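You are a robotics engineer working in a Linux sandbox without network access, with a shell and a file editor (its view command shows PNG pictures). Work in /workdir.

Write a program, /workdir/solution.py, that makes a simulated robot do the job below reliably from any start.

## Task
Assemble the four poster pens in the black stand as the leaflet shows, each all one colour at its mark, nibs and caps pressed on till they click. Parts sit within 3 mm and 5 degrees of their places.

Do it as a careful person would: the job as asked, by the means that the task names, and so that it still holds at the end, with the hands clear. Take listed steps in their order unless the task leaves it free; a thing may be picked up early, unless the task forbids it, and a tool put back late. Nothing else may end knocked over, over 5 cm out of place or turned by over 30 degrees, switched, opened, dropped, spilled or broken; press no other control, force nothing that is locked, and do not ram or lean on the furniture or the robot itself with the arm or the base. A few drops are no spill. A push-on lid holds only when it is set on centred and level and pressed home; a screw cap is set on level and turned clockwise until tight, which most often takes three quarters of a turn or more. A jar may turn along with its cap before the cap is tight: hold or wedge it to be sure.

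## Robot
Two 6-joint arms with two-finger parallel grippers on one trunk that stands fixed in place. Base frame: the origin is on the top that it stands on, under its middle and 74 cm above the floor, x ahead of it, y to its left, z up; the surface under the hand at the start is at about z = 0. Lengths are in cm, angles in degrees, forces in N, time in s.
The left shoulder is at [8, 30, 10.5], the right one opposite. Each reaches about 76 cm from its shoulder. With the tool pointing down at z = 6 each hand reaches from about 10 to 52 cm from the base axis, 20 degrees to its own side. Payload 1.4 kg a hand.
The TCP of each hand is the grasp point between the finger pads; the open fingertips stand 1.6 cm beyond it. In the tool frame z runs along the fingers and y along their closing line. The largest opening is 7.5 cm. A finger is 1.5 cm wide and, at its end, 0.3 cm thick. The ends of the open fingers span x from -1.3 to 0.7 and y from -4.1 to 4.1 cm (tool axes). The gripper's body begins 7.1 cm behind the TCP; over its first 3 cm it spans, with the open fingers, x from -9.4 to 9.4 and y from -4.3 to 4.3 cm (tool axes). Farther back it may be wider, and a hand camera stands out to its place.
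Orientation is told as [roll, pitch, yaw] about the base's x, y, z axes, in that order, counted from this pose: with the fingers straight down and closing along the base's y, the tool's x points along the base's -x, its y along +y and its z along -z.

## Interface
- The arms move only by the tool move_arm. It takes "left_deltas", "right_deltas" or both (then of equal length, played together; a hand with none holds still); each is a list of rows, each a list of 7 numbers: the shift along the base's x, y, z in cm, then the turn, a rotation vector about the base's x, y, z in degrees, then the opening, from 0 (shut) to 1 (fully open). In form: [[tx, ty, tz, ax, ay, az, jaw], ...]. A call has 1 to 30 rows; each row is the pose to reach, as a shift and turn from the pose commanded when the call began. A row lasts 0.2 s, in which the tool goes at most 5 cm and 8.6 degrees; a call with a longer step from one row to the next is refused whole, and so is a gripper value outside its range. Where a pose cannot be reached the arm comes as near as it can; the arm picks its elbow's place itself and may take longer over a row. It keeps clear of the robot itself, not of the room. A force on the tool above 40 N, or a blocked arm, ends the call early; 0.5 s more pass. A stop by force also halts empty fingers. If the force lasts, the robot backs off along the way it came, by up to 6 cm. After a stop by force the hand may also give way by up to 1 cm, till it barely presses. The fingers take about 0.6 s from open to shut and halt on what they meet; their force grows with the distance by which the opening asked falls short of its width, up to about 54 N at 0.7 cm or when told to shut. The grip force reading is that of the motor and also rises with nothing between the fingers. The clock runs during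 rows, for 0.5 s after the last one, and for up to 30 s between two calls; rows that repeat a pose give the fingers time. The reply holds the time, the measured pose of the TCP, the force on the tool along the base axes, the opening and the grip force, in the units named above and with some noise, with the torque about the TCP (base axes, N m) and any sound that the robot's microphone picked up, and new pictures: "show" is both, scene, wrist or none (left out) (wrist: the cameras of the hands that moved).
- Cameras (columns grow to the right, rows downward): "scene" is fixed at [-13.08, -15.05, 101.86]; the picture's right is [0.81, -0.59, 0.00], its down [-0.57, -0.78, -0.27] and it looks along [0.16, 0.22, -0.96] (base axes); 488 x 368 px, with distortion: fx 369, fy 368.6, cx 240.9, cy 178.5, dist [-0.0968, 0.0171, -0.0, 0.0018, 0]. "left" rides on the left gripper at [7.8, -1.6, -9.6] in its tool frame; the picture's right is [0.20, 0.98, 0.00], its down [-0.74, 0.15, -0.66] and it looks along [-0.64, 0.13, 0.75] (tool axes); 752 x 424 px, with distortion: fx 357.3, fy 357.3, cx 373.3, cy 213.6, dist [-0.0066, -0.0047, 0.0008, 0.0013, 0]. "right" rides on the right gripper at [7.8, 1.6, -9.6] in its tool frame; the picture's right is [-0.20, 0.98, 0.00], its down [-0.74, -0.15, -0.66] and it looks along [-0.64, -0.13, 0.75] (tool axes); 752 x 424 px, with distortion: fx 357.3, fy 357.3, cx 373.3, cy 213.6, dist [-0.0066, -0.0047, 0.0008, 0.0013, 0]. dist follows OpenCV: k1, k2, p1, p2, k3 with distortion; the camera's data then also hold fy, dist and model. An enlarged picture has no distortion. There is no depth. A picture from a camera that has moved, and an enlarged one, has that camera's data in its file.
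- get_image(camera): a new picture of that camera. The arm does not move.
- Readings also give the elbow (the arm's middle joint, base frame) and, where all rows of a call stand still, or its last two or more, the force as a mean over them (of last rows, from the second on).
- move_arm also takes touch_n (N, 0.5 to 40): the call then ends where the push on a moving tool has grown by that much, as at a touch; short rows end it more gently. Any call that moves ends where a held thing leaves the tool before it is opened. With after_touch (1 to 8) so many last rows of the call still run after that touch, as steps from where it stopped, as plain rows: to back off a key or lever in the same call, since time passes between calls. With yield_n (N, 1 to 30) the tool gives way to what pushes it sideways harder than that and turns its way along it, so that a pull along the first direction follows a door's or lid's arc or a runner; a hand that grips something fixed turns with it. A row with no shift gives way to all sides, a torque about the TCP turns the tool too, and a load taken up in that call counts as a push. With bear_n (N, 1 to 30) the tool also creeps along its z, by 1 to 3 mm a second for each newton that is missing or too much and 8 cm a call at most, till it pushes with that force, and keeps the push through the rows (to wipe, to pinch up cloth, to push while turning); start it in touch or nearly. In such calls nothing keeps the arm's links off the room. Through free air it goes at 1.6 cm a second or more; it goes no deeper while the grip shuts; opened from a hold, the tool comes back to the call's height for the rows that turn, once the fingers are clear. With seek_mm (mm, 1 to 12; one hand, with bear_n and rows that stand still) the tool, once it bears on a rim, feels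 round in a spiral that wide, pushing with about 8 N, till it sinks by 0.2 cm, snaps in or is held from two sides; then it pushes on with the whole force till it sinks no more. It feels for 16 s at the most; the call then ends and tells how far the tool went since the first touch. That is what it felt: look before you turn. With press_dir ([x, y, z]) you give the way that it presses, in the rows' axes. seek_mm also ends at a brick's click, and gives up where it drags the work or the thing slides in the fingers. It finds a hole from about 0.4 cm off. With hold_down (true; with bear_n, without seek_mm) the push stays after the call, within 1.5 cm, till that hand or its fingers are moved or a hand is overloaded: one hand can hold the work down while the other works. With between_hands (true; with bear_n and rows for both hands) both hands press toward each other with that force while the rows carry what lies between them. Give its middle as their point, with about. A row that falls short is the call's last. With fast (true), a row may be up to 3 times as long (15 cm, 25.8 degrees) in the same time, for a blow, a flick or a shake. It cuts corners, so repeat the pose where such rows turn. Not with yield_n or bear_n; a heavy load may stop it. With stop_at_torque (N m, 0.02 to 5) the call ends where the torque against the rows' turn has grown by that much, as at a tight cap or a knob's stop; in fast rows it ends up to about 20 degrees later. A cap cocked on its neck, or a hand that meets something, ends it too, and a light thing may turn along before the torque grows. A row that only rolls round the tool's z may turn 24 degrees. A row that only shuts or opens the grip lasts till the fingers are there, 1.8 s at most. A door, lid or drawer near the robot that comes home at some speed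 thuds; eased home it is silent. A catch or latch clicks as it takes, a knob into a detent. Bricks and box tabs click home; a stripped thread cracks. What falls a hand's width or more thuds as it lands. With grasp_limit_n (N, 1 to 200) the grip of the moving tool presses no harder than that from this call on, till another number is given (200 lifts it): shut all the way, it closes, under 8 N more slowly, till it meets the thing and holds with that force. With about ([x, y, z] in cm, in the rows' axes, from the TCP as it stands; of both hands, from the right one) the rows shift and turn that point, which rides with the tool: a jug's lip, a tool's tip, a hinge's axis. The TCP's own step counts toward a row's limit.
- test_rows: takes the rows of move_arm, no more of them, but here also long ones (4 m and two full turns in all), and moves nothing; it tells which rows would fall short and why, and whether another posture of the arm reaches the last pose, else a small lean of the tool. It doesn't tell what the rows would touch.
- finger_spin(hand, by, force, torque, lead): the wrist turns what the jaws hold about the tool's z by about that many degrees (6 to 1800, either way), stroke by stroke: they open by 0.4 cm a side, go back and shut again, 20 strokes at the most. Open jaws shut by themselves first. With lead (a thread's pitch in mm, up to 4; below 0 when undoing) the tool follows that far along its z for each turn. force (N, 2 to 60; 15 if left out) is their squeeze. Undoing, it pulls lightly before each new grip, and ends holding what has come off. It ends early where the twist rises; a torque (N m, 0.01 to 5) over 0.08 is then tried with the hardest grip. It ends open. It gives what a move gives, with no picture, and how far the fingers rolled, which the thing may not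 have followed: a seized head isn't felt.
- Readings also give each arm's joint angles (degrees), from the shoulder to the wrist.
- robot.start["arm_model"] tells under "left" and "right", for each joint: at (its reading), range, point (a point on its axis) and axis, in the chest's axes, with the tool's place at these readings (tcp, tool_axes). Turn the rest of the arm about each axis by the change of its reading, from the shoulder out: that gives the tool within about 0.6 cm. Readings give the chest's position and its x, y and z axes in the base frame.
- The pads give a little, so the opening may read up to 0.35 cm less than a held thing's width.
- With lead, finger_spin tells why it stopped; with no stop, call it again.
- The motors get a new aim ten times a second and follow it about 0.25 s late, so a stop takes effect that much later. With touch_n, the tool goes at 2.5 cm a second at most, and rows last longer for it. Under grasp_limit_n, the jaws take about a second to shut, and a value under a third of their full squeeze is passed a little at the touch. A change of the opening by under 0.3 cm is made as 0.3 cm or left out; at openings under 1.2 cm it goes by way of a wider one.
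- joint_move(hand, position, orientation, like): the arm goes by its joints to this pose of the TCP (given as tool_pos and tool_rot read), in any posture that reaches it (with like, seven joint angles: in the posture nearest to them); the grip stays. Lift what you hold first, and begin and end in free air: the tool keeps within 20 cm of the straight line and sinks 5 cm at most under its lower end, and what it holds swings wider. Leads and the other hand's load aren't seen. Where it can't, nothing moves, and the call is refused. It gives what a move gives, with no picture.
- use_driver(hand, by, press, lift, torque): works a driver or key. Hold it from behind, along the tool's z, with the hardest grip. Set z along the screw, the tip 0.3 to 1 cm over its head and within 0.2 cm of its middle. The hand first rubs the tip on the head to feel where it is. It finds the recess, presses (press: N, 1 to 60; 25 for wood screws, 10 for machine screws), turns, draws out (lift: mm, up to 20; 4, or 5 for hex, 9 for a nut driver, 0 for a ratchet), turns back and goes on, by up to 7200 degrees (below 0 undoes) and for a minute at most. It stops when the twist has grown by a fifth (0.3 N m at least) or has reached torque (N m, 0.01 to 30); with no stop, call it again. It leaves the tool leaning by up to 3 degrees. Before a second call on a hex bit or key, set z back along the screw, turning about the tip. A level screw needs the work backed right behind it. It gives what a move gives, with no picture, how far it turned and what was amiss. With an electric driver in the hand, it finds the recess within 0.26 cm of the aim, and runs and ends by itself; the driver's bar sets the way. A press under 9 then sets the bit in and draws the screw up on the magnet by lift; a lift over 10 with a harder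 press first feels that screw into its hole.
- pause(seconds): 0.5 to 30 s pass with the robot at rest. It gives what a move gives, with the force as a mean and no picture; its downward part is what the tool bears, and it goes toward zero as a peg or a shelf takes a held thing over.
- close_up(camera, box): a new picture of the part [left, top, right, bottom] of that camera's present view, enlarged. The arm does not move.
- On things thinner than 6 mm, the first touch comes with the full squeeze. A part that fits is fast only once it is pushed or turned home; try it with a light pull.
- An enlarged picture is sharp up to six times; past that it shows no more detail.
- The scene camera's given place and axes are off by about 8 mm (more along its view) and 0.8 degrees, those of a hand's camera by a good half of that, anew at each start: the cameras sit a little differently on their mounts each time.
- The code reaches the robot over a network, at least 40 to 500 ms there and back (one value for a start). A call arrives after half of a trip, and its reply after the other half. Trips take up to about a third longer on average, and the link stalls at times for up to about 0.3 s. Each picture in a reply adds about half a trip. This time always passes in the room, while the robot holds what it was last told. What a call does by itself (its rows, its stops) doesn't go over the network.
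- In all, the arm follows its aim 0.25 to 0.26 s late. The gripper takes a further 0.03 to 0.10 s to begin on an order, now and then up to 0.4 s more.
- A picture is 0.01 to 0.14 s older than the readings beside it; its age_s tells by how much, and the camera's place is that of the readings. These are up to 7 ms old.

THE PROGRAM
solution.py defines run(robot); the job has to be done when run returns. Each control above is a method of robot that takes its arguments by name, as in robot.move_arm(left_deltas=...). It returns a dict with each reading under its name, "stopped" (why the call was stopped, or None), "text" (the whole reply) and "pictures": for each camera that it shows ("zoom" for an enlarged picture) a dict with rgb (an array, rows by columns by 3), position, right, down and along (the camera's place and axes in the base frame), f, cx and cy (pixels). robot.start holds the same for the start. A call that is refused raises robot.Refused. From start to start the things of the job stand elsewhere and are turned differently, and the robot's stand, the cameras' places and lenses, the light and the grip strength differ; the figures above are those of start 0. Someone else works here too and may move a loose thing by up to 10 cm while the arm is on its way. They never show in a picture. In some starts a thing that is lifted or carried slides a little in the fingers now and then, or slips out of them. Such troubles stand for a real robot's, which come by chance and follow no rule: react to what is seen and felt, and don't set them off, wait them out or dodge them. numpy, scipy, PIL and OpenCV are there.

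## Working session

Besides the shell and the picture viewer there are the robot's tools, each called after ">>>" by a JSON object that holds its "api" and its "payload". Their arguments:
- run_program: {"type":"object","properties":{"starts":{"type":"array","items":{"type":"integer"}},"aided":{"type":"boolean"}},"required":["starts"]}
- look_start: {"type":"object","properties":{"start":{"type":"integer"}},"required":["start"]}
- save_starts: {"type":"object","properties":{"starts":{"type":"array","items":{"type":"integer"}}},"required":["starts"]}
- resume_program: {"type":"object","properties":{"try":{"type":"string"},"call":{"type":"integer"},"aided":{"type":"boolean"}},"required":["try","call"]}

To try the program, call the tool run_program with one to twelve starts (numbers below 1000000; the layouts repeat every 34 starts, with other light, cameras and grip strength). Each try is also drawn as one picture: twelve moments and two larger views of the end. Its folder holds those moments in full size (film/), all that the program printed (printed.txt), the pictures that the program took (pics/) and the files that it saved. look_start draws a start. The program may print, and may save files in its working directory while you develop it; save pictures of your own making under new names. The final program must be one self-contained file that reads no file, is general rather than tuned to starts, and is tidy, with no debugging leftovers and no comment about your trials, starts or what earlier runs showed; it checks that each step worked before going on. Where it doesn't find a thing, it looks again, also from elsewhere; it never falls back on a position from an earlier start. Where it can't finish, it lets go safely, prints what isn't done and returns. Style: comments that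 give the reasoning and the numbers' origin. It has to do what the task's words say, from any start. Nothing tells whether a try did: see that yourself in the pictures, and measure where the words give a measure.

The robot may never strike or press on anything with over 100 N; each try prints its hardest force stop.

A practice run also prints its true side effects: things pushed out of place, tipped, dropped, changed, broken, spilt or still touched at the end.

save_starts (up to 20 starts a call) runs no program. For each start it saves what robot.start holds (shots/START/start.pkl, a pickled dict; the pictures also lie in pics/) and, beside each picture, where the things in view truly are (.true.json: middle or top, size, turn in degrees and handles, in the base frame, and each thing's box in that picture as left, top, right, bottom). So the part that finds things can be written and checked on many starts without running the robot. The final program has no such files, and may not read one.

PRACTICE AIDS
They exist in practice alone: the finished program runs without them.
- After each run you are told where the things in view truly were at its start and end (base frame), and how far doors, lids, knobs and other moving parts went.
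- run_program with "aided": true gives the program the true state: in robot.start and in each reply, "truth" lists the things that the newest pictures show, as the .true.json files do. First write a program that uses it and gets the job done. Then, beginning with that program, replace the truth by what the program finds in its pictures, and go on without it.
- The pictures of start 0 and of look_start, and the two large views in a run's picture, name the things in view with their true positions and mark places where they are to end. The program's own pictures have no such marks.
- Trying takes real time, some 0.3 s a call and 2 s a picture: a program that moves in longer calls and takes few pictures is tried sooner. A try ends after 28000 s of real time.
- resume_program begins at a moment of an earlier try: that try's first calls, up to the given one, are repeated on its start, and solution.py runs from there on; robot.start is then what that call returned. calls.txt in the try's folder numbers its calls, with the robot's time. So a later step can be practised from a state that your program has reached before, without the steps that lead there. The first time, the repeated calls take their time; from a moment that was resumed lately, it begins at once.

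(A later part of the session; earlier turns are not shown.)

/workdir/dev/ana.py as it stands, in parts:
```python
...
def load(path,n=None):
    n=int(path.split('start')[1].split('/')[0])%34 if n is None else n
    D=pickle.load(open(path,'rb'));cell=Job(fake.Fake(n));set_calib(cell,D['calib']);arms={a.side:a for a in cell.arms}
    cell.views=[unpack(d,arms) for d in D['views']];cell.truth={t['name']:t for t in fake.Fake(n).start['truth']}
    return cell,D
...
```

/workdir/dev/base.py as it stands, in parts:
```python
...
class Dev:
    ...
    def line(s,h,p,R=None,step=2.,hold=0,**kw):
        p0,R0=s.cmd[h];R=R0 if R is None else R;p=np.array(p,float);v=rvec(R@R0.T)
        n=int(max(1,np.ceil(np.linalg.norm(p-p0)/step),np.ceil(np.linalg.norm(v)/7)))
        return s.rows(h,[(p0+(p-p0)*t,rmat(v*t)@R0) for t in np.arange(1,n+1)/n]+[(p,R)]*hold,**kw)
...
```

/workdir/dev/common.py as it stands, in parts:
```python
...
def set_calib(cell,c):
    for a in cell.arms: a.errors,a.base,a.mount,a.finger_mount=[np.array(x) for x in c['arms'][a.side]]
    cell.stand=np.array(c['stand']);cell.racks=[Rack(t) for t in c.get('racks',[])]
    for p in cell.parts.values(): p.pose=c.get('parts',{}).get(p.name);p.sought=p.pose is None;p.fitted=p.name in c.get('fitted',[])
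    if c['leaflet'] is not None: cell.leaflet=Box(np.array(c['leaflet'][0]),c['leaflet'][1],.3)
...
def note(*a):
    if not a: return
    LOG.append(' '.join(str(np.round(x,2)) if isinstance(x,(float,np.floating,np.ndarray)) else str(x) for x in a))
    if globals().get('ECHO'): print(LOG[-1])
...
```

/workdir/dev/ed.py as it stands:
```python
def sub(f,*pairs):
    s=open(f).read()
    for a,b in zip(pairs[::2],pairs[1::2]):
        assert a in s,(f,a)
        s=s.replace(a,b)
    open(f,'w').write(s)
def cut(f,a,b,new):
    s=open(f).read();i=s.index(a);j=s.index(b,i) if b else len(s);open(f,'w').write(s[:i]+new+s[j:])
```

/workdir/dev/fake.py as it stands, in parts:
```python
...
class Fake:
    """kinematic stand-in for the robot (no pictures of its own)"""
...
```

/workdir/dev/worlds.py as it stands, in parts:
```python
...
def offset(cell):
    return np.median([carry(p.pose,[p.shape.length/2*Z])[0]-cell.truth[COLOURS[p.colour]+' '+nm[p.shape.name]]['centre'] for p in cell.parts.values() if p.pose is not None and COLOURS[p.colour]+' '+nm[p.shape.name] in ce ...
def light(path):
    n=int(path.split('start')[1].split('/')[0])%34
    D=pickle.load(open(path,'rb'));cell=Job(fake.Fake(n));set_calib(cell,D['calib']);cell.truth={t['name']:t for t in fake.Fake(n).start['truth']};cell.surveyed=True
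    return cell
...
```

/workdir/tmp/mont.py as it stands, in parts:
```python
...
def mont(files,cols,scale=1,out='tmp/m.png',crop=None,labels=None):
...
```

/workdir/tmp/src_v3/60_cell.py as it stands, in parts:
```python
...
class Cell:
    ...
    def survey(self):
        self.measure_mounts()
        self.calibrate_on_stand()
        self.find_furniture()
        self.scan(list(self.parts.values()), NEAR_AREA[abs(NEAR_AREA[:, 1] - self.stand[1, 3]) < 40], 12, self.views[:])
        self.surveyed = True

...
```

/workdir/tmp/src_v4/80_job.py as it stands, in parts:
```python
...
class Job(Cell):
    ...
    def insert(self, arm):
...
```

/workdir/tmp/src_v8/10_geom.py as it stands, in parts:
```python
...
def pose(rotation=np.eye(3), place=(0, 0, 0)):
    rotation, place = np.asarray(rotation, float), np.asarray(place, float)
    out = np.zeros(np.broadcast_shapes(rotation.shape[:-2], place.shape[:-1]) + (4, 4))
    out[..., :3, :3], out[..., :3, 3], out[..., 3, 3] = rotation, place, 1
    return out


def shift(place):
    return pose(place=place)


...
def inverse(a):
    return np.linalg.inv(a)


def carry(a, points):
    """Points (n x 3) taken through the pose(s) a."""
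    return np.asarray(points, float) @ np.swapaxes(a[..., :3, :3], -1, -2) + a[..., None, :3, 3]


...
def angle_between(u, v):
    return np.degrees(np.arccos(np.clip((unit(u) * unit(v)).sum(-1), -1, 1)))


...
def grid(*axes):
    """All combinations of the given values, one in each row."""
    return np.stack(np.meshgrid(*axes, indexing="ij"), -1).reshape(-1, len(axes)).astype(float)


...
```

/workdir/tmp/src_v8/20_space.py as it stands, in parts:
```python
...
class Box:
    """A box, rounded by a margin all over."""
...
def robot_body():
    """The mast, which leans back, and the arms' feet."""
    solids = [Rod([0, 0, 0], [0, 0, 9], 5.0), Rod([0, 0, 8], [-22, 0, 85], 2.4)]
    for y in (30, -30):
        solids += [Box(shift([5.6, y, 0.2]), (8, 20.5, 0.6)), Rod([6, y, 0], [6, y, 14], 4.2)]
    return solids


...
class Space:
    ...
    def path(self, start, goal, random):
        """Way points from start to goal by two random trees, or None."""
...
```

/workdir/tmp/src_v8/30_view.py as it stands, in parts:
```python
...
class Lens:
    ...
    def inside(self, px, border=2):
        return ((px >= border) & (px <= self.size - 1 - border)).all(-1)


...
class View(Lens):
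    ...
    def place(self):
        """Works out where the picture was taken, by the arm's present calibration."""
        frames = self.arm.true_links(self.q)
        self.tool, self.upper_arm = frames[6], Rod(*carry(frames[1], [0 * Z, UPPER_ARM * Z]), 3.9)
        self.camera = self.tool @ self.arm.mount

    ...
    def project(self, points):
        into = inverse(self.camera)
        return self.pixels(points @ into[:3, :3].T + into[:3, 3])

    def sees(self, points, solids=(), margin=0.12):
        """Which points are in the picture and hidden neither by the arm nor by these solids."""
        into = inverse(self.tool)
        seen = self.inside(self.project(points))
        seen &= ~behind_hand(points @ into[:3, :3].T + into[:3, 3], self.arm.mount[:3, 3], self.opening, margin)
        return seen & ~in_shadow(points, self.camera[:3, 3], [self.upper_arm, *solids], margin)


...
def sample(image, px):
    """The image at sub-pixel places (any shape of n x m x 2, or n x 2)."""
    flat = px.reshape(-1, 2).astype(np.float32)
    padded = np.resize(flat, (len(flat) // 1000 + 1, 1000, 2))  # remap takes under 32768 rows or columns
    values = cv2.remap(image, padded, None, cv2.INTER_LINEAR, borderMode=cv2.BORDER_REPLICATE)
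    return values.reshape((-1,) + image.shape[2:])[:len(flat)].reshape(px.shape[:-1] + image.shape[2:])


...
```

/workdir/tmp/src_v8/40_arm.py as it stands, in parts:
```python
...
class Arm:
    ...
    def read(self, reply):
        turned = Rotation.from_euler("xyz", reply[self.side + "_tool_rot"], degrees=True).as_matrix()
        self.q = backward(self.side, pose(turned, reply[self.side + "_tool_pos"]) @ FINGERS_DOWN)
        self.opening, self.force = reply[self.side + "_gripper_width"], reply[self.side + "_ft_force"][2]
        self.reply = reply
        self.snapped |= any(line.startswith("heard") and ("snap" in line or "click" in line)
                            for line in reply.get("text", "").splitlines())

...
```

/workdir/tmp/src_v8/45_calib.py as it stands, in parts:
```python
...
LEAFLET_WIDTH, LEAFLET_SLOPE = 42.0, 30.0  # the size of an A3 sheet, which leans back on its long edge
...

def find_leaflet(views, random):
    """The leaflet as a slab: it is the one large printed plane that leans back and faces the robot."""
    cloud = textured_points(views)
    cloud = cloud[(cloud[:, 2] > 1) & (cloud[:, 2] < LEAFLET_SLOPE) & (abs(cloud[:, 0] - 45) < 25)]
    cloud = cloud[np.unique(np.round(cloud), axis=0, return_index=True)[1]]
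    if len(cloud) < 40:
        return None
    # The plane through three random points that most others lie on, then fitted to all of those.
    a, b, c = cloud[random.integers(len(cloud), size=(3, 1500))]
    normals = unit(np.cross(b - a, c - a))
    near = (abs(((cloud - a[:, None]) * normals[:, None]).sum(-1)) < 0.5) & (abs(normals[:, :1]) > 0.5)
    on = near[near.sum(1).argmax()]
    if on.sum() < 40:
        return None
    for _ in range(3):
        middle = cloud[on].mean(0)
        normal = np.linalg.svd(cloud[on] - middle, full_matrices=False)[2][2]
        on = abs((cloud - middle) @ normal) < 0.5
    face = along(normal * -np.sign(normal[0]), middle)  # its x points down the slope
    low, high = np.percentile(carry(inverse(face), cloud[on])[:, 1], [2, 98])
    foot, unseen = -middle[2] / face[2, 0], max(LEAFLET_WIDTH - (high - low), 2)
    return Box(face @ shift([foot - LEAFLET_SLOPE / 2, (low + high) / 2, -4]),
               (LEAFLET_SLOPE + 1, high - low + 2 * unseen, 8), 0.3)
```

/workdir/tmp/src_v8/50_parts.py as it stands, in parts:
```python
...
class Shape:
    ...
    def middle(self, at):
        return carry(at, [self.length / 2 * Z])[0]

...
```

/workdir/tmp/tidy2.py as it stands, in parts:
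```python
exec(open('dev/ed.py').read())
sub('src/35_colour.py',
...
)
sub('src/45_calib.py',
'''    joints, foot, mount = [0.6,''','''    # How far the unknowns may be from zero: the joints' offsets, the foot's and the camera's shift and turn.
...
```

View /workdir/runs/038_start210/film.png

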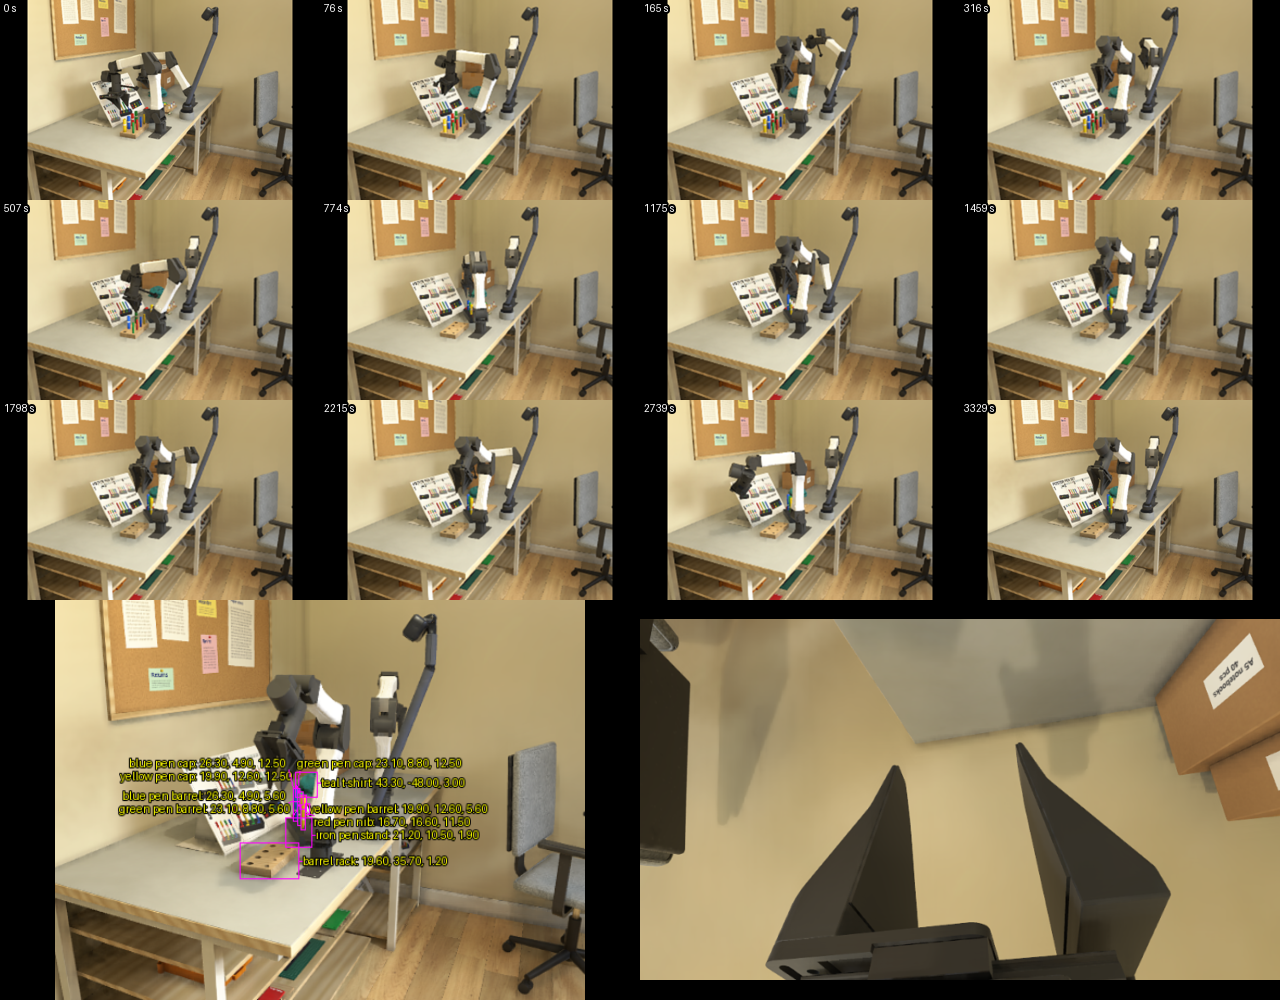

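```bash
cd /workdir; ls runs/038_start210/ runs/038_start210/film; ls runs/038_start210/pics | wc -l; ls runs/038_start210/pics | tail -5; cat runs/038_start210/pics/$(ls runs/038_start210/pics | grep json | tail -1); ls -d runs/*_start{6,40,74,108,142,176}; cat dev/fake.py; cat tmp/mont.py
```

```text
runs/038_start210/:
calls.txt
film
film.png
pics
printed.txt
solution.py

runs/038_start210/film:
00_0s.png
01_76s.png
02_165s.png
03_316s.png
04_507s.png
05_774s.png
06_1175s.png
07_1459s.png
08_1798s.png
09_2215s.png
10_2739s.png
11_3329s.png
914
993_right.png
994_zoom.json
994_zoom.png
998_left.json
998_left.png
{"position": [8.35, -9.06, 27.45], "right": [-0.2411, 0.9433, -0.2279], "down": [0.9019, 0.3046, 0.3063], "along": [0.3584, -0.1316, -0.9243], "f": 357.3, "cx": 373.3, "cy": 213.6, "fy": 357.3, "dist": [-0.0066, -0.0047, 0.0008, 0.0013, 0], "model": "radial", "age_s": 0.02}runs/026_start6
runs/027_start6
runs/030_start40
runs/031_start40
runs/031_start74
runs/032_start108
runs/034_start142
runs/037_start176
import pickle,json
class Fake:
    """kinematic stand-in for the robot (no pictures of its own)"""
    Refused=RuntimeError
    def __init__(s,n):
        s.start=pickle.load(open(f'/workdir/shots/{n}/start.pkl','rb'));T={}
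        for c in ('scene','left','right'):
            for t in json.load(open(f'/workdir/shots/{n}/pics/000_{c}.true.json'))['things']: T[t['name']]=t
        s.start['truth']=list(T.values());s.calls=0
    def move_arm(s,**k): s.calls+=1;return s.start
    def get_image(s,camera): return s.start
    def close_up(s,camera,box): return dict(pictures=dict(zoom=s.start['pictures'][camera]))
import sys,cv2,numpy as np
def mont(files,cols,scale=1,out='tmp/m.png',crop=None,labels=None):
    ims=[]
    for i,f in enumerate(files):
        im=cv2.imread(f) if isinstance(f,str) else f
        if crop: im=im[crop[1]:crop[3],crop[0]:crop[2]]
        im=cv2.resize(im,None,fx=scale,fy=scale,interpolation=cv2.INTER_CUBIC if scale>1 else cv2.INTER_AREA)
        if labels: cv2.putText(im,str(labels[i]),(3,14),0,0.5,(255,0,255),1)
        ims.append(im)
    h=max(i.shape[0] for i in ims);w=max(i.shape[1] for i in ims)
    rows=(len(ims)+cols-1)//cols
    M=np.zeros((rows*h,cols*w,3),np.uint8)
    for k,im in enumerate(ims):
        M[k//cols*h:k//cols*h+im.shape[0],k%cols*w:k%cols*w+im.shape[1]]=im
    cv2.imwrite(out,M)
```

```bash
cd /workdir; cat > tmp/w1.py <<'E'
import glob,json,sys,numpy as np,cv2
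sys.path.insert(0,'/workdir/tmp')
from mont import mont
def listing(run):
    T={int(l.split()[0]):float(l.split()[1]) for l in open(run+'/calls.txt')}
    out=[]
    for f in glob.glob(run+'/pics/*.json'):
        n=int(f.split('/')[-1].split('_')[0]);out.append((n,T.get(n,0),f[:-5],json.load(open(f))))
    return sorted(out,key=lambda x:x[0])
def proj(j,p):
    d=np.array(p)-j['position'];x,y,z=d@j['right'],d@j['down'],d@j['along'];return np.array([x/z*j['f']+j['cx'],y/z*j['f']+j['cy']]),z
if __name__=='__main__':
    run=sys.argv[1];p=[float(x) for x in sys.argv[2].split(',')];a,b=map(int,sys.argv[3].split('-'));kind=sys.argv[4] if len(sys.argv)>4 else ''
    ims,labs=[],[]
    for n,t,f,j in listing(run):
        if not a<=n<=b or 'scene' in f or kind not in f.split('/')[-1]: continue
        u,z=proj(j,p)
        if z>0 and 0<u[0]<752 and 0<u[1]<424: ims.append(f+'.png');labs.append('%d %ds %s z%d'%(n,t,f.split('_')[-1],z))
    print(len(ims),labs)
    k=np.unique(np.linspace(0,len(ims)-1,min(len(ims),16)).astype(int))
    mont([ims[i] for i in k],4,.5,'/workdir/tmp/a.png',labels=[labs[i] for i in k])
E
python3 tmp/w1.py runs/038_start210 33.1,-7.7,1 0-2000 zoom; grep -n "red cap" runs/037_start176/log.txt | head -8;  grep -n "red cap" runs/034_start142/log.txt | head -8
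```

```text
121 ['23 51s zoom z35', '32 77s zoom z43', '36 94s zoom z48', '40 115s zoom z53', '91 361s zoom z35', '100 385s zoom z27', '113 421s zoom z29', '126 440s zoom z32', '130 444s zoom z36', '147 469s zoom z42', '152 480s zoom z41', '181 519s zoom z38', '186 524s zoom z37', '215 565s zoom z34', '219 570s zoom z33', '249 614s zoom z31', '253 619s zoom z30', '264 630s zoom z30', '280 656s zoom z46', '284 660s zoom z46', '316 709s zoom z42', '321 713s zoom z41', '355 760s zoom z37', '359 765s zoom z36', '389 807s zoom z34', '393 812s zoom z33', '425 855s zoom z34', '480 951s zoom z40', '484 959s zoom z39', '584 1130s zoom z38', '604 1175s zoom z37', '622 1207s zoom z32', '626 1214s zoom z31', '648 1262s zoom z31', '691 1336s zoom z40', '711 1381s zoom z39', '778 1516s zoom z34', '801 1582s zoom z33', '814 1619s zoom z24', '836 1705s zoom z26', '840 1720s zoom z23', '844 1728s zoom z25', '847 1734s zoom z29', '854 1757s zoom z22', '857 1772s zoom z29', '861 1782s zoom z37', '868 1807s zoom z25', '877 1833s zoom z29', '897 1915s zoom z32', '900 1918s zoom z31', '903 1923s zoom z25', '916 1948s zoom z29', '938 2022s zoom z29', '957 2087s zoom z16', '960 2101s zoom z28', '963 2110s zoom z24', '966 2125s zoom z27', '969 2131s zoom z23', '975 2161s zoom z27', '980 2184s zoom z21', '984 2194s zoom z28', '994 2229s zoom z26', '1008 2272s zoom z35', '1028 2339s zoom z28', '1035 2358s zoom z27', '1043 2386s zoom z30', '1051 2419s zoom z15', '1054 2430s zoom z26', '1057 2437s zoom z26', '1060 2447s zoom z25', '1066 2468s zoom z22', '1077 2501s zoom z30', '1080 2505s zoom z31', '1086 2528s zoom z31', '1091 2547s zoom z30', '1095 2562s zoom z33', '1098 2571s zoom z32', '1111 2620s zoom z27', '1120 2642s zoom z26', '1129 2662s zoom z25', '1133 2675s zoom z39', '1136 2681s zoom z23',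 '1149 2721s zoom z26', '1175 2800s zoom z23', '1178 2811s zoom z26', '1182 2830s zoom z19', '1185 2839s zoom z22', '1188 2856s zoom z35', '1191 2868s zoom z30', '1199 2890s zoom z27', '1202 2903s zoom z25', '1206 2916s zoom z32', '1209 2925s zoom z29', '1215 2937s zoom z31', '1218 2946s zoom z33', '1230 2981s zoom z40', '1236 2999s zoom z22', '1243 3016s zoom z22', '1275 3111s zoom z31', '1278 3121s zoom z29', '1281 3131s zoom z27', '1289 3164s zoom z25', '1292 3174s zoom z29', '1296 3187s zoom z24', '1300 3196s zoom z26', '1303 3209s zoom z34', '1307 3220s zoom z27', '1310 3232s zoom z24', '1313 3247s zoom z34', '1316 3259s zoom z27', '1322 3277s zoom z31', '1325 3290s zoom z36', '1329 3303s zoom z32', '1345 0s zoom z38', '1348 0s zoom z21', '1356 0s zoom z23', '1359 0s zoom z35', '1366 0s zoom z40', '1390 0s zoom z27', '1397 0s zoom z29', '1401 0s zoom z27']
59:seen #3 red cap m0.97 f0.98 n118 [32.52 -6.27  1.06] tilt 92.8
61:seen #3 red cap m0.94 f0.95 n116 [32.5  -6.26  1.11] tilt 94.2
63:seen #3 red cap m0.72 f0.73 n142 [32.47 -2.43  0.79] tilt 88.3
66:   flip red cap -1 0.74 0.98 0.73 0.97 -1.58
553:plan red cap  None None
554:plan red cap rough right lean 90 open 5.30 cost 1.05 1.35 [-0.1 -2.   1.1]
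555:plan red cap  None None
558:inspect #66 red cap m0.74 f0.77 n116 [32.45 -5.87  1.02] tilt 89.3
48:seen #3 red cap m0.97 f0.98 n105 [32.86 -6.23  0.69] tilt 92.8
50:seen #3 red cap m0.78 f0.79 n95 [32.73 -6.16  1.04] tilt 104.3
52:seen #3 red cap m0.75 f0.76 n142 [32.77 -2.38  0.47] tilt 88.4
55:   flip red cap -1 0.76 0.96 0.75 0.95 -1.19
527:plan red cap  None None
528:plan red cap rough right lean 90 open 5.30 cost 1.07 1.37 [-0.1 -2.   1.1]
529:plan red cap  None None
532:inspect #67 red cap m0.89 f0.92 n118 [32.44 -6.25  1.2 ] tilt 90.2
```

View /workdir/tmp/a.png

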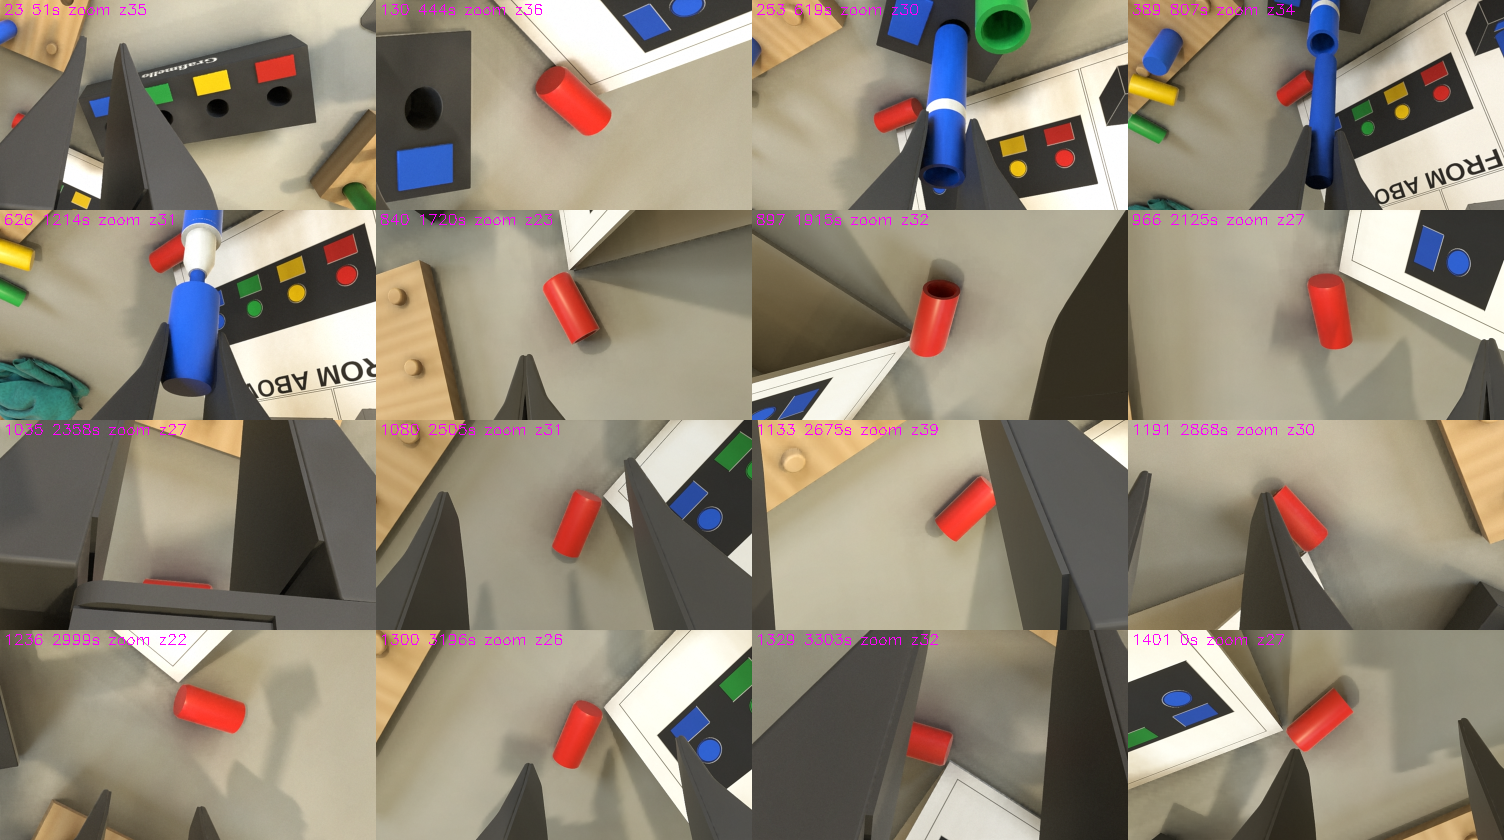

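```bash
cd /workdir; cat > tmp/w2.py <<'E'
exec(open('/workdir/dev/worlds.py').read())
TL={}
for n in range(34):
    try: T={t['name']:t for t in fake.Fake(n).start['truth']}
    except Exception as e: continue
    if 'pen set leaflet' in T: TL[n]=T['pen set leaflet']
print(sorted(TL),TL[min(TL)])
for f in sorted(glob.glob('/workdir/runs/03[3-7]_*/survey.pkl')):
    n=int(f.split('start')[1].split('/')[0]);cell=light(f)
    L=cell.leaflet
    if L is None: print(n,'none');continue
    m=offset(cell);face=L.pose@shift([0,0,4])
    s=''
    if n%34 in TL:
        c=carry(inverse(face),[np.array(TL[n%34]['centre'])+m])[0];s='true middle in face %s extra %.1f %.1f'%(c.round(1),L.half[1]-21+c[1],L.half[1]-21-c[1])
    print(n,n%34,'width %.1f'%(2*L.half[1]),'tilt %.1f'%angle_between(face[:3,2],Z),s)
E
python3 tmp/w2.py
```

```text
[0, 13, 29, 31] {'name': 'pen set leaflet', 'centre': [42.5, 17.4, 13.3], 'size': [42.0, 19.3, 26.5], 'yaw': -85.0, 'tilt': 0, 'foot_top_z': [0.0, 26.5]}
142 6 width 45.6 tilt 59.9 
163 27 width 49.5 tilt 59.4 
36 2 width 45.4 tilt 59.5 
38 4 width 47.5 tilt 59.8 
41 7 width 46.2 tilt 60.9 
44 10 width 49.7 tilt 60.2 
46 12 width 45.4 tilt 59.9 
47 13 width 47.8 tilt 60.3 true middle in face [-1.4  2.2 -1.9] extra 5.1 0.7
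49 15 width 46.0 tilt 59.8 
50 16 width 46.4 tilt 59.6 
51 17 width 46.4 tilt 60.1 
113 11 width 62.3 tilt 59.5 
68 0 width 50.2 tilt 60.3 true middle in face [-1.6 -0.8 -2.2] extra 3.3 4.9
69 1 width 47.1 tilt 60.2 
71 3 width 52.3 tilt 59.8 
73 5 width 48.8 tilt 60.4 
76 8 width 44.6 tilt 59.7 
83 15 width 48.1 tilt 60.3 
87 19 width 45.7 tilt 59.6 
88 20 width 49.6 tilt 59.7 
90 22 width 45.1 tilt 60.0 
91 23 width 50.7 tilt 59.7 
92 24 width 45.4 tilt 60.6 
93 25 width 46.7 tilt 59.5 
94 26 width 46.7 tilt 59.5 
96 28 width 46.3 tilt 59.5 
97 29 width 47.9 tilt 59.7 true middle in face [-1.6  1.3 -2. ] extra 4.3 1.6
100 32 width 48.6 tilt 59.7 
101 33 width 47.1 tilt 59.7 
111 9 width 51.5 tilt 60.4 
150 14 width 48.7 tilt 59.7 
176 6 width 57.1 tilt 60.6 
197 27 width 52.3 tilt 59.4 
98 30 width 49.1 tilt 59.6 
99 31 width 45.1 tilt 59.3 true middle in face [-1.6  0.4 -1.9] extra 2.0 1.1
```

```bash
cd /workdir; cat > tmp/w3.py <<'E'
exec(open('/workdir/dev/worlds.py').read())
def survey(run):
    cell,D=load('/workdir/runs/%s/state.pkl'%run);set_calib(cell,pickle.load(open('/workdir/runs/%s/survey.pkl'%run,'rb'))['calib'])
    for v in cell.views: v.place()
    return cell
if __name__=='__main__':
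  ims=[];labs=[]
  for run in sys.argv[1:]:
    cell=survey(run);L=cell.leaflet;face=L.pose@shift([0,0,4])
    u,y=np.arange(-18,18,.2),np.arange(-35,35,.2);P=carry(face,grid(u,y,[0]))
    acc=np.zeros((len(P),3));w=np.zeros(len(P))
    for v in cell.views[:16]:
        s=v.sees(P,robot_body());acc+=sample(v.smooth,v.project(P))*s[:,None];w+=s
    im=(acc/np.maximum(w,1)[:,None]).reshape(len(u),len(y),3)[...,::-1].astype(np.uint8).copy()
    for s in(-1,1): cv2.line(im,(int((35+s*L.half[1])/.2),0),(int((35+s*L.half[1])/.2),20),(255,0,255),1)
    ims.append(im);labs.append(run+' %d'%len(cell.views))
  mont(ims,3,1.4,'/workdir/tmp/a.png',labels=labs)
E
python3 tmp/w3.py 035_start113 037_start176 037_start111 035_start68 035_start71 036_start91 036_start94 037_start197 037_start98
```

```text
(no output)
```

View /workdir/tmp/a.png

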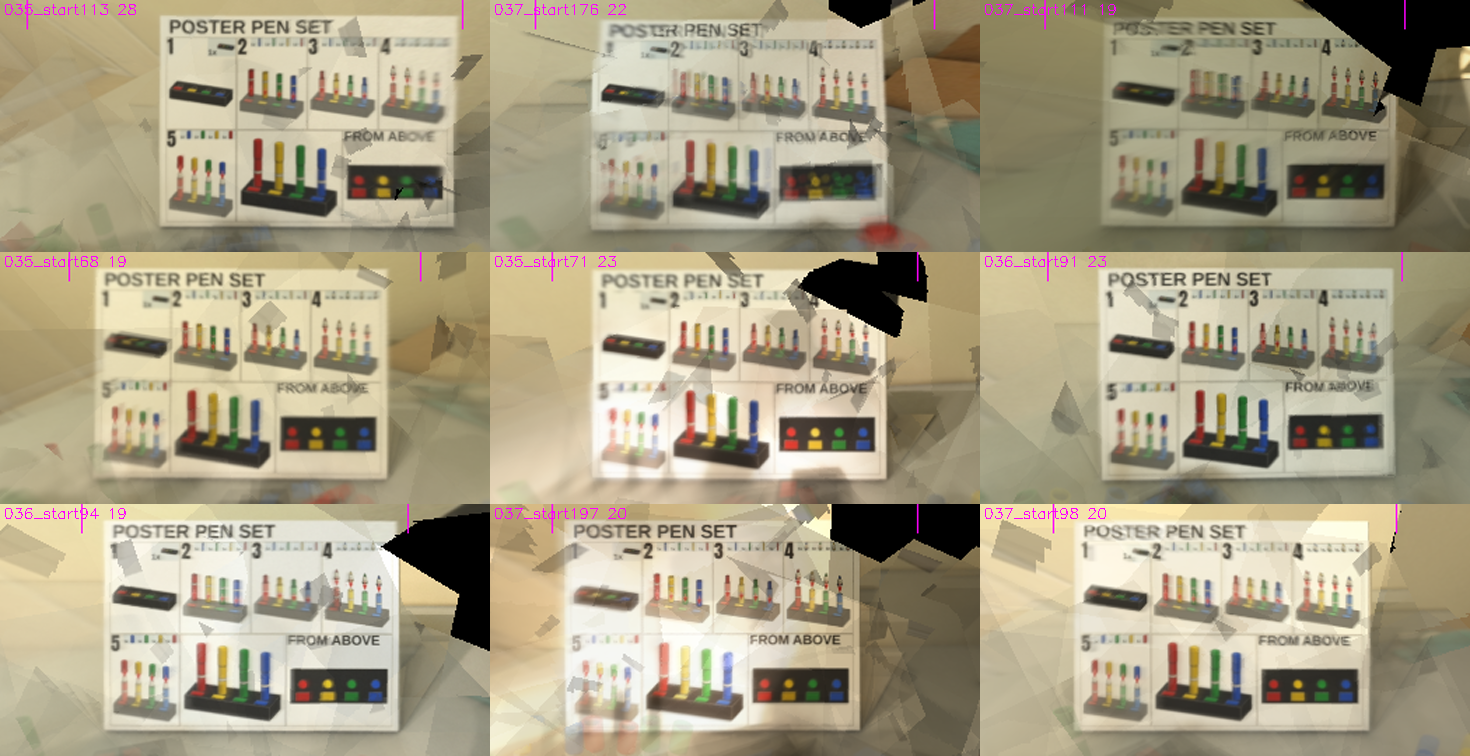

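```bash
cd /workdir; python3 - <<'E'
exec(open('dev/ed.py').read())
cut('src/45_calib.py','''    low, high = np.percentile(carry(inverse(face), cloud[on])[:, 1], [2, 98])''',None,'''    face = face @ shift(X * (-middle[2] / face[2, 0] - LEAFLET_SLOPE / 2))
    low, high = leaflet_sides(views, face, *np.percentile(carry(inverse(face), cloud[on])[:, 1], [2, 98]))
    return Box(face @ shift([0, (low + high) / 2, -4]), (LEAFLET_SLOPE + 1, high - low, 8), 0.3)
''')
sub('src/45_calib.py','''def find_leaflet(views, random):
''','''def leaflet_sides(views, face, low, high):
    """The y of the sheet's two sides in the frame of its face, given how far its print was seen to reach.

    They are a sheet's width apart, and paler on the inside. If they do not show, it may lie anywhere
    round that print. A part may lie right beside it, so it should not be taken for wider than it is."""
    step, unseen = 0.2, max(LEAFLET_WIDTH - (high - low), 2)
    across = np.arange(low - unseen - 2, high + unseen + 2, step)
    points = carry(face, grid(np.linspace(-0.45, 0.45, 20) * LEAFLET_SLOPE, across, [0])).reshape(20, -1, 3)
    rise, count = 0, 20
    for view in views:
        light, seen = np.log(sample(view.smooth, view.project(points)).min(-1) + 10), view.sees(points)
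        seen = seen[:, 4:] & seen[:, :-4]
        # Capped at 15 %, the short edges of the black print count less than the long, faint ones of the sheet.
        rise, count = rise + (np.clip(light[:, 4:] - light[:, :-4], -0.15, 0.15) * seen).sum(0), count + seen.sum(0)
    rise, apart = rise / count, round(LEAFLET_WIDTH / step)
    score = rise[:-apart] - rise[apart:]
    note("leaflet", score.max(), across[2 + score.argmax()], np.max(score[abs(np.arange(len(score)) - score.argmax()) > 4], initial=-1))
    if score.max() < 0.1:
        return low - unseen, high + unseen
    return across[2 + score.argmax()] + np.array([0, LEAFLET_WIDTH])


def find_leaflet(views, random):
''')
E
cat > tmp/w4.py <<'E'
exec(open('/workdir/tmp/w3.py').read().split("if __name__")[0])
ims=[];labs=[]
for f in sorted(glob.glob('/workdir/runs/%s_*/survey.pkl'%sys.argv[1])):
    run=f.split('/')[-2]
    try: cell=survey(run)
    except Exception as e: continue
    t0=time.process_time();L=find_leaflet(cell.views[:15],cell.random);face=L.pose@shift([0,0,4])
    s=''
    if 'pen set leaflet' in cell.truth: s=carry(inverse(face),[np.array(cell.truth['pen set leaflet']['centre'])+offset(cell)])[0].round(1)
    print(run,LOG[-1],'w %.1f'%(2*L.half[1]),s,'%.1fs'%(time.process_time()-t0),flush=True)
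    u,y=np.arange(-18,18,.25),np.arange(-25,25,.25);P=carry(face,grid(u,y,[0]))
    acc=np.zeros((len(P),3));w=np.zeros(len(P))
    for v in cell.views[:15]:
        s=v.sees(P);acc+=sample(v.smooth,v.project(P))*s[:,None];w+=s
    im=(acc/np.maximum(w,1)[:,None]).reshape(len(u),len(y),3)[...,::-1].astype(np.uint8).copy()
    for s in(-1,1): 
        for a in (0,60,124): cv2.line(im,(int((25+s*L.half[1])/.25),a),(int((25+s*L.half[1])/.25),a+20),(255,0,255),1)
    ims.append(im);labs.append(run[4:])
mont(ims,6,1.25,'/workdir/tmp/%s.png'%sys.argv[2],labels=labs)
E
(python3 tmp/w4.py '03[5-7]' a > tmp/w4a.txt 2>&1 & python3 tmp/w4.py '03[0-4]' b > tmp/w4b.txt 2>&1; wait); cat tmp/w4a.txt tmp/w4b.txt
```

```text
035_start113 leaflet 0.21 -11.1 0.03 w 42.0  3.1s
035_start68 leaflet 0.2 -22.19 0.03 w 42.0 [-1.6 -0.3 -2.2] 2.7s
035_start69 leaflet 0.21 -22.39 0.03 w 42.0  3.0s
035_start71 leaflet 0.21 -18.68 0.05 w 42.0  2.5s
035_start73 leaflet 0.2 -14.27 0.02 w 42.0  2.3s
035_start76 leaflet 0.24 -12.59 0.02 w 42.0  2.6s
035_start83 leaflet 0.16 -20.63 0.04 w 42.0  2.3s
035_start87 leaflet 0.22 -14.85 0.02 w 42.0  2.8s
036_start88 leaflet 0.2 -20.87 0.03 w 42.0  2.9s
036_start90 leaflet 0.21 -26.99 0.02 w 42.0  2.7s
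036_start91 leaflet 0.24 -16.13 0.02 w 42.0  2.9s
036_start92 leaflet 0.2 -20.61 0.02 w 42.0  2.8s
036_start93 leaflet 0.21 -19.34 0.02 w 42.0  3.0s
036_start94 leaflet 0.22 -14.43 0.02 w 42.0  3.0s
036_start96 leaflet 0.23 -16.19 0.02 w 42.0  2.9s
036_start97 leaflet 0.18 -20.32 0.02 w 42.0 [-1.6 -0.1 -2. ] 3.4s
037_start100 leaflet 0.23 -14.55 0.02 w 42.0  3.0s
037_start101 leaflet 0.21 -15.93 0.01 w 42.0  2.5s
037_start111 leaflet 0.19 -14.27 0.03 w 42.0  1.9s
037_start150 leaflet 0.21 -15.22 0.02 w 42.0  2.9s
037_start176 leaflet 0.13 -21.14 0.02 w 42.0  2.8s
037_start197 leaflet 0.2 -25.23 0.05 w 42.0  2.8s
037_start98 leaflet 0.21 -20.98 0.01 w 42.0  2.9s
037_start99 leaflet 0.23 -16.5 0.02 w 42.0 [-1.6 -0.  -1.9] 2.6s
030_start37 leaflet 0.22 -24.34 0.03 w 42.0  3.0s
030_start43 leaflet 0.1 -24.22 0.03 w 42.0  3.1s
030_start55 leaflet 0.21 -25.23 0.02 w 42.0  2.6s
030_start61 leaflet 0.23 -20.07 0.02 w 42.0  3.2s
030_start66 leaflet 0.23 -20.16 0.04 w 42.0  2.7s
030_start79 leaflet 0.21 -14.83 0.01 w 42.0  2.6s
030_start82 leaflet 0.21 -22.45 0.05 w 42.0  2.8s
031_start39 leaflet 0.09 -7.54 0.05 w 68.8  2.6s
031_start40 leaflet 0.14 -19.16 0.05 w 42.0  2.9s
031_start61 leaflet 0.2 -22.39 0.04 w 42.0  3.2s
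031_start74 leaflet 0.18 -23.05 0.03 w 42.0  3.2s
031_start82 leaflet 0.2 -23.04 0.03 w 42.0  3.1s
031_start95 leaflet 0.24 -21.96 0.01 w 42.0  3.2s
032_start108 leaflet 0.08 -23.81 0.03 w 62.0  3.2s
032_start116 leaflet 0.23 -24.48 0.03 w 42.0  2.6s
032_start120 leaflet 0.2 -18.22 0.07 w 42.0  3.3s
032_start129 leaflet 0.23 -25.35 0.03 w 42.0  2.5s
032_start77 leaflet 0.23 -17.39 0.03 w 42.0  2.6s
032_start89 leaflet 0.23 -17.57 0.02 w 42.0  3.7s
034_start142 leaflet 0.18 -26.78 0.02 w 42.0  2.5s
034_start163 leaflet 0.2 -25.74 0.05 w 42.0  2.9s
034_start36 leaflet 0.21 -16.31 0.02 w 42.0  3.0s
034_start38 leaflet 0.23 -14.21 0.02 w 42.0  3.2s
034_start41 leaflet 0.2 -24.26 0.02 w 42.0  3.0s
034_start44 leaflet 0.23 -22.93 0.03 w 42.0  2.8s
034_start46 leaflet 0.24 -21.72 0.02 w 42.0  3.2s
034_start47 leaflet 0.22 -15.76 0.02 w 42.0 [-1.4  0.2 -1.9] 3.6s
034_start50 leaflet 0.25 -14.13 0.02 w 42.0  3.2s
034_start51 leaflet 0.21 -16.84 0.01 w 42.0  2.9s
```

View /workdir/tmp/a.png

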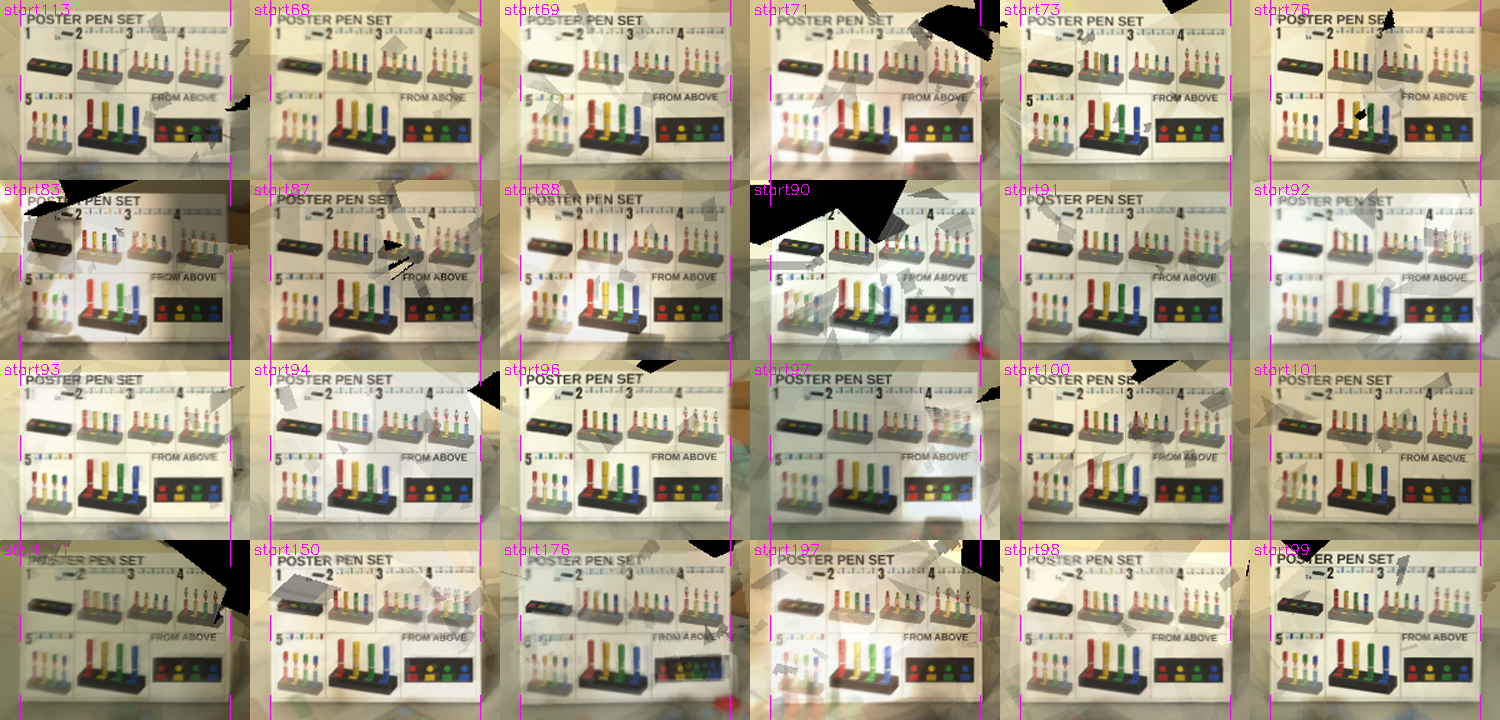

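```bash
cd /workdir; cat > tmp/w5.py <<'E'
exec(open('/workdir/tmp/w3.py').read().split("if __name__")[0])
ims=[];labs=[]
for run in sys.argv[1:]:
    cell=survey(run)
    for nv in (15,18,24):
      L=find_leaflet(cell.views[:nv],cell.random);face=L.pose@shift([0,0,4])
      print(run,nv,len(cell.views),LOG[-1],'w %.1f'%(2*L.half[1]),face[:3,3],'tilt %.1f head %.1f'%(angle_between(face[:3,2],Z),np.degrees(np.arctan2(-face[1,2],-face[0,2]))),flush=True)
      u,y=np.arange(-18,18,.2),np.arange(-35,35,.2);P=carry(face,grid(u,y,[0]))
      acc=np.zeros((len(P),3));w=np.zeros(len(P))
      for v in cell.views[:nv]:
        s=v.sees(P);acc+=sample(v.smooth,v.project(P))*s[:,None];w+=s
      im=(acc/np.maximum(w,1)[:,None]).reshape(len(u),len(y),3)[...,::-1].astype(np.uint8).copy()
      for s in(-1,1): 
        for a in (0,80,160): cv2.line(im,(int((35+s*L.half[1])/.2),a),(int((35+s*L.half[1])/.2),a+20),(255,0,255),1)
      ims.append(im);labs.append(run[4:]+' %d'%nv)
mont(ims,3,1.3,'/workdir/tmp/a.png',labels=labs)
E
python3 tmp/w5.py 030_start43 031_start39 032_start108 037_start176
```

```text
030_start43 15 44 leaflet 0.1 -24.22 0.03 w 42.0 [39.9 47.6 13. ] tilt 60.1 head -9.2
030_start43 18 44 leaflet 0.13 -25.73 0.02 w 42.0 [39.95 47.59 12.94] tilt 59.6 head -8.9
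030_start43 24 44 leaflet 0.16 -24.44 0.01 w 42.0 [39.9  47.4  13.03] tilt 60.3 head -8.7
031_start39 15 25 leaflet 0.09 -7.54 0.05 w 68.8 [38.67 23.42 12.9 ] tilt 59.3 head 12.7
031_start39 18 25 leaflet 0.19 -16.89 0.02 w 42.0 [40.76 11.7  12.87] tilt 59.1 head 10.6
031_start39 24 25 leaflet 0.21 -15.85 0.02 w 42.0 [40.77 11.81 12.91] tilt 59.4 head 10.7
032_start108 15 19 leaflet 0.08 -23.81 0.03 w 62.0 [40.76 13.2  12.87] tilt 59.1 head 1.6
032_start108 18 19 leaflet 0.15 -19.62 0.04 w 42.0 [41.04 15.59 12.74] tilt 58.1 head -1.7
032_start108 24 19 leaflet 0.16 -19.35 0.04 w 42.0 [41.03 15.6  12.73] tilt 58.1 head -1.7
037_start176 15 22 leaflet 0.13 -21.14 0.02 w 42.0 [41.09 15.68 12.87] tilt 59.1 head -2.3
037_start176 18 22 leaflet 0.15 -20.34 0.01 w 42.0 [41.07 15.71 12.97] tilt 59.8 head -2.0
037_start176 24 22 leaflet 0.16 -18.3 0.01 w 42.0 [41.09 15.62 12.79] tilt 58.5 head -1.9
```

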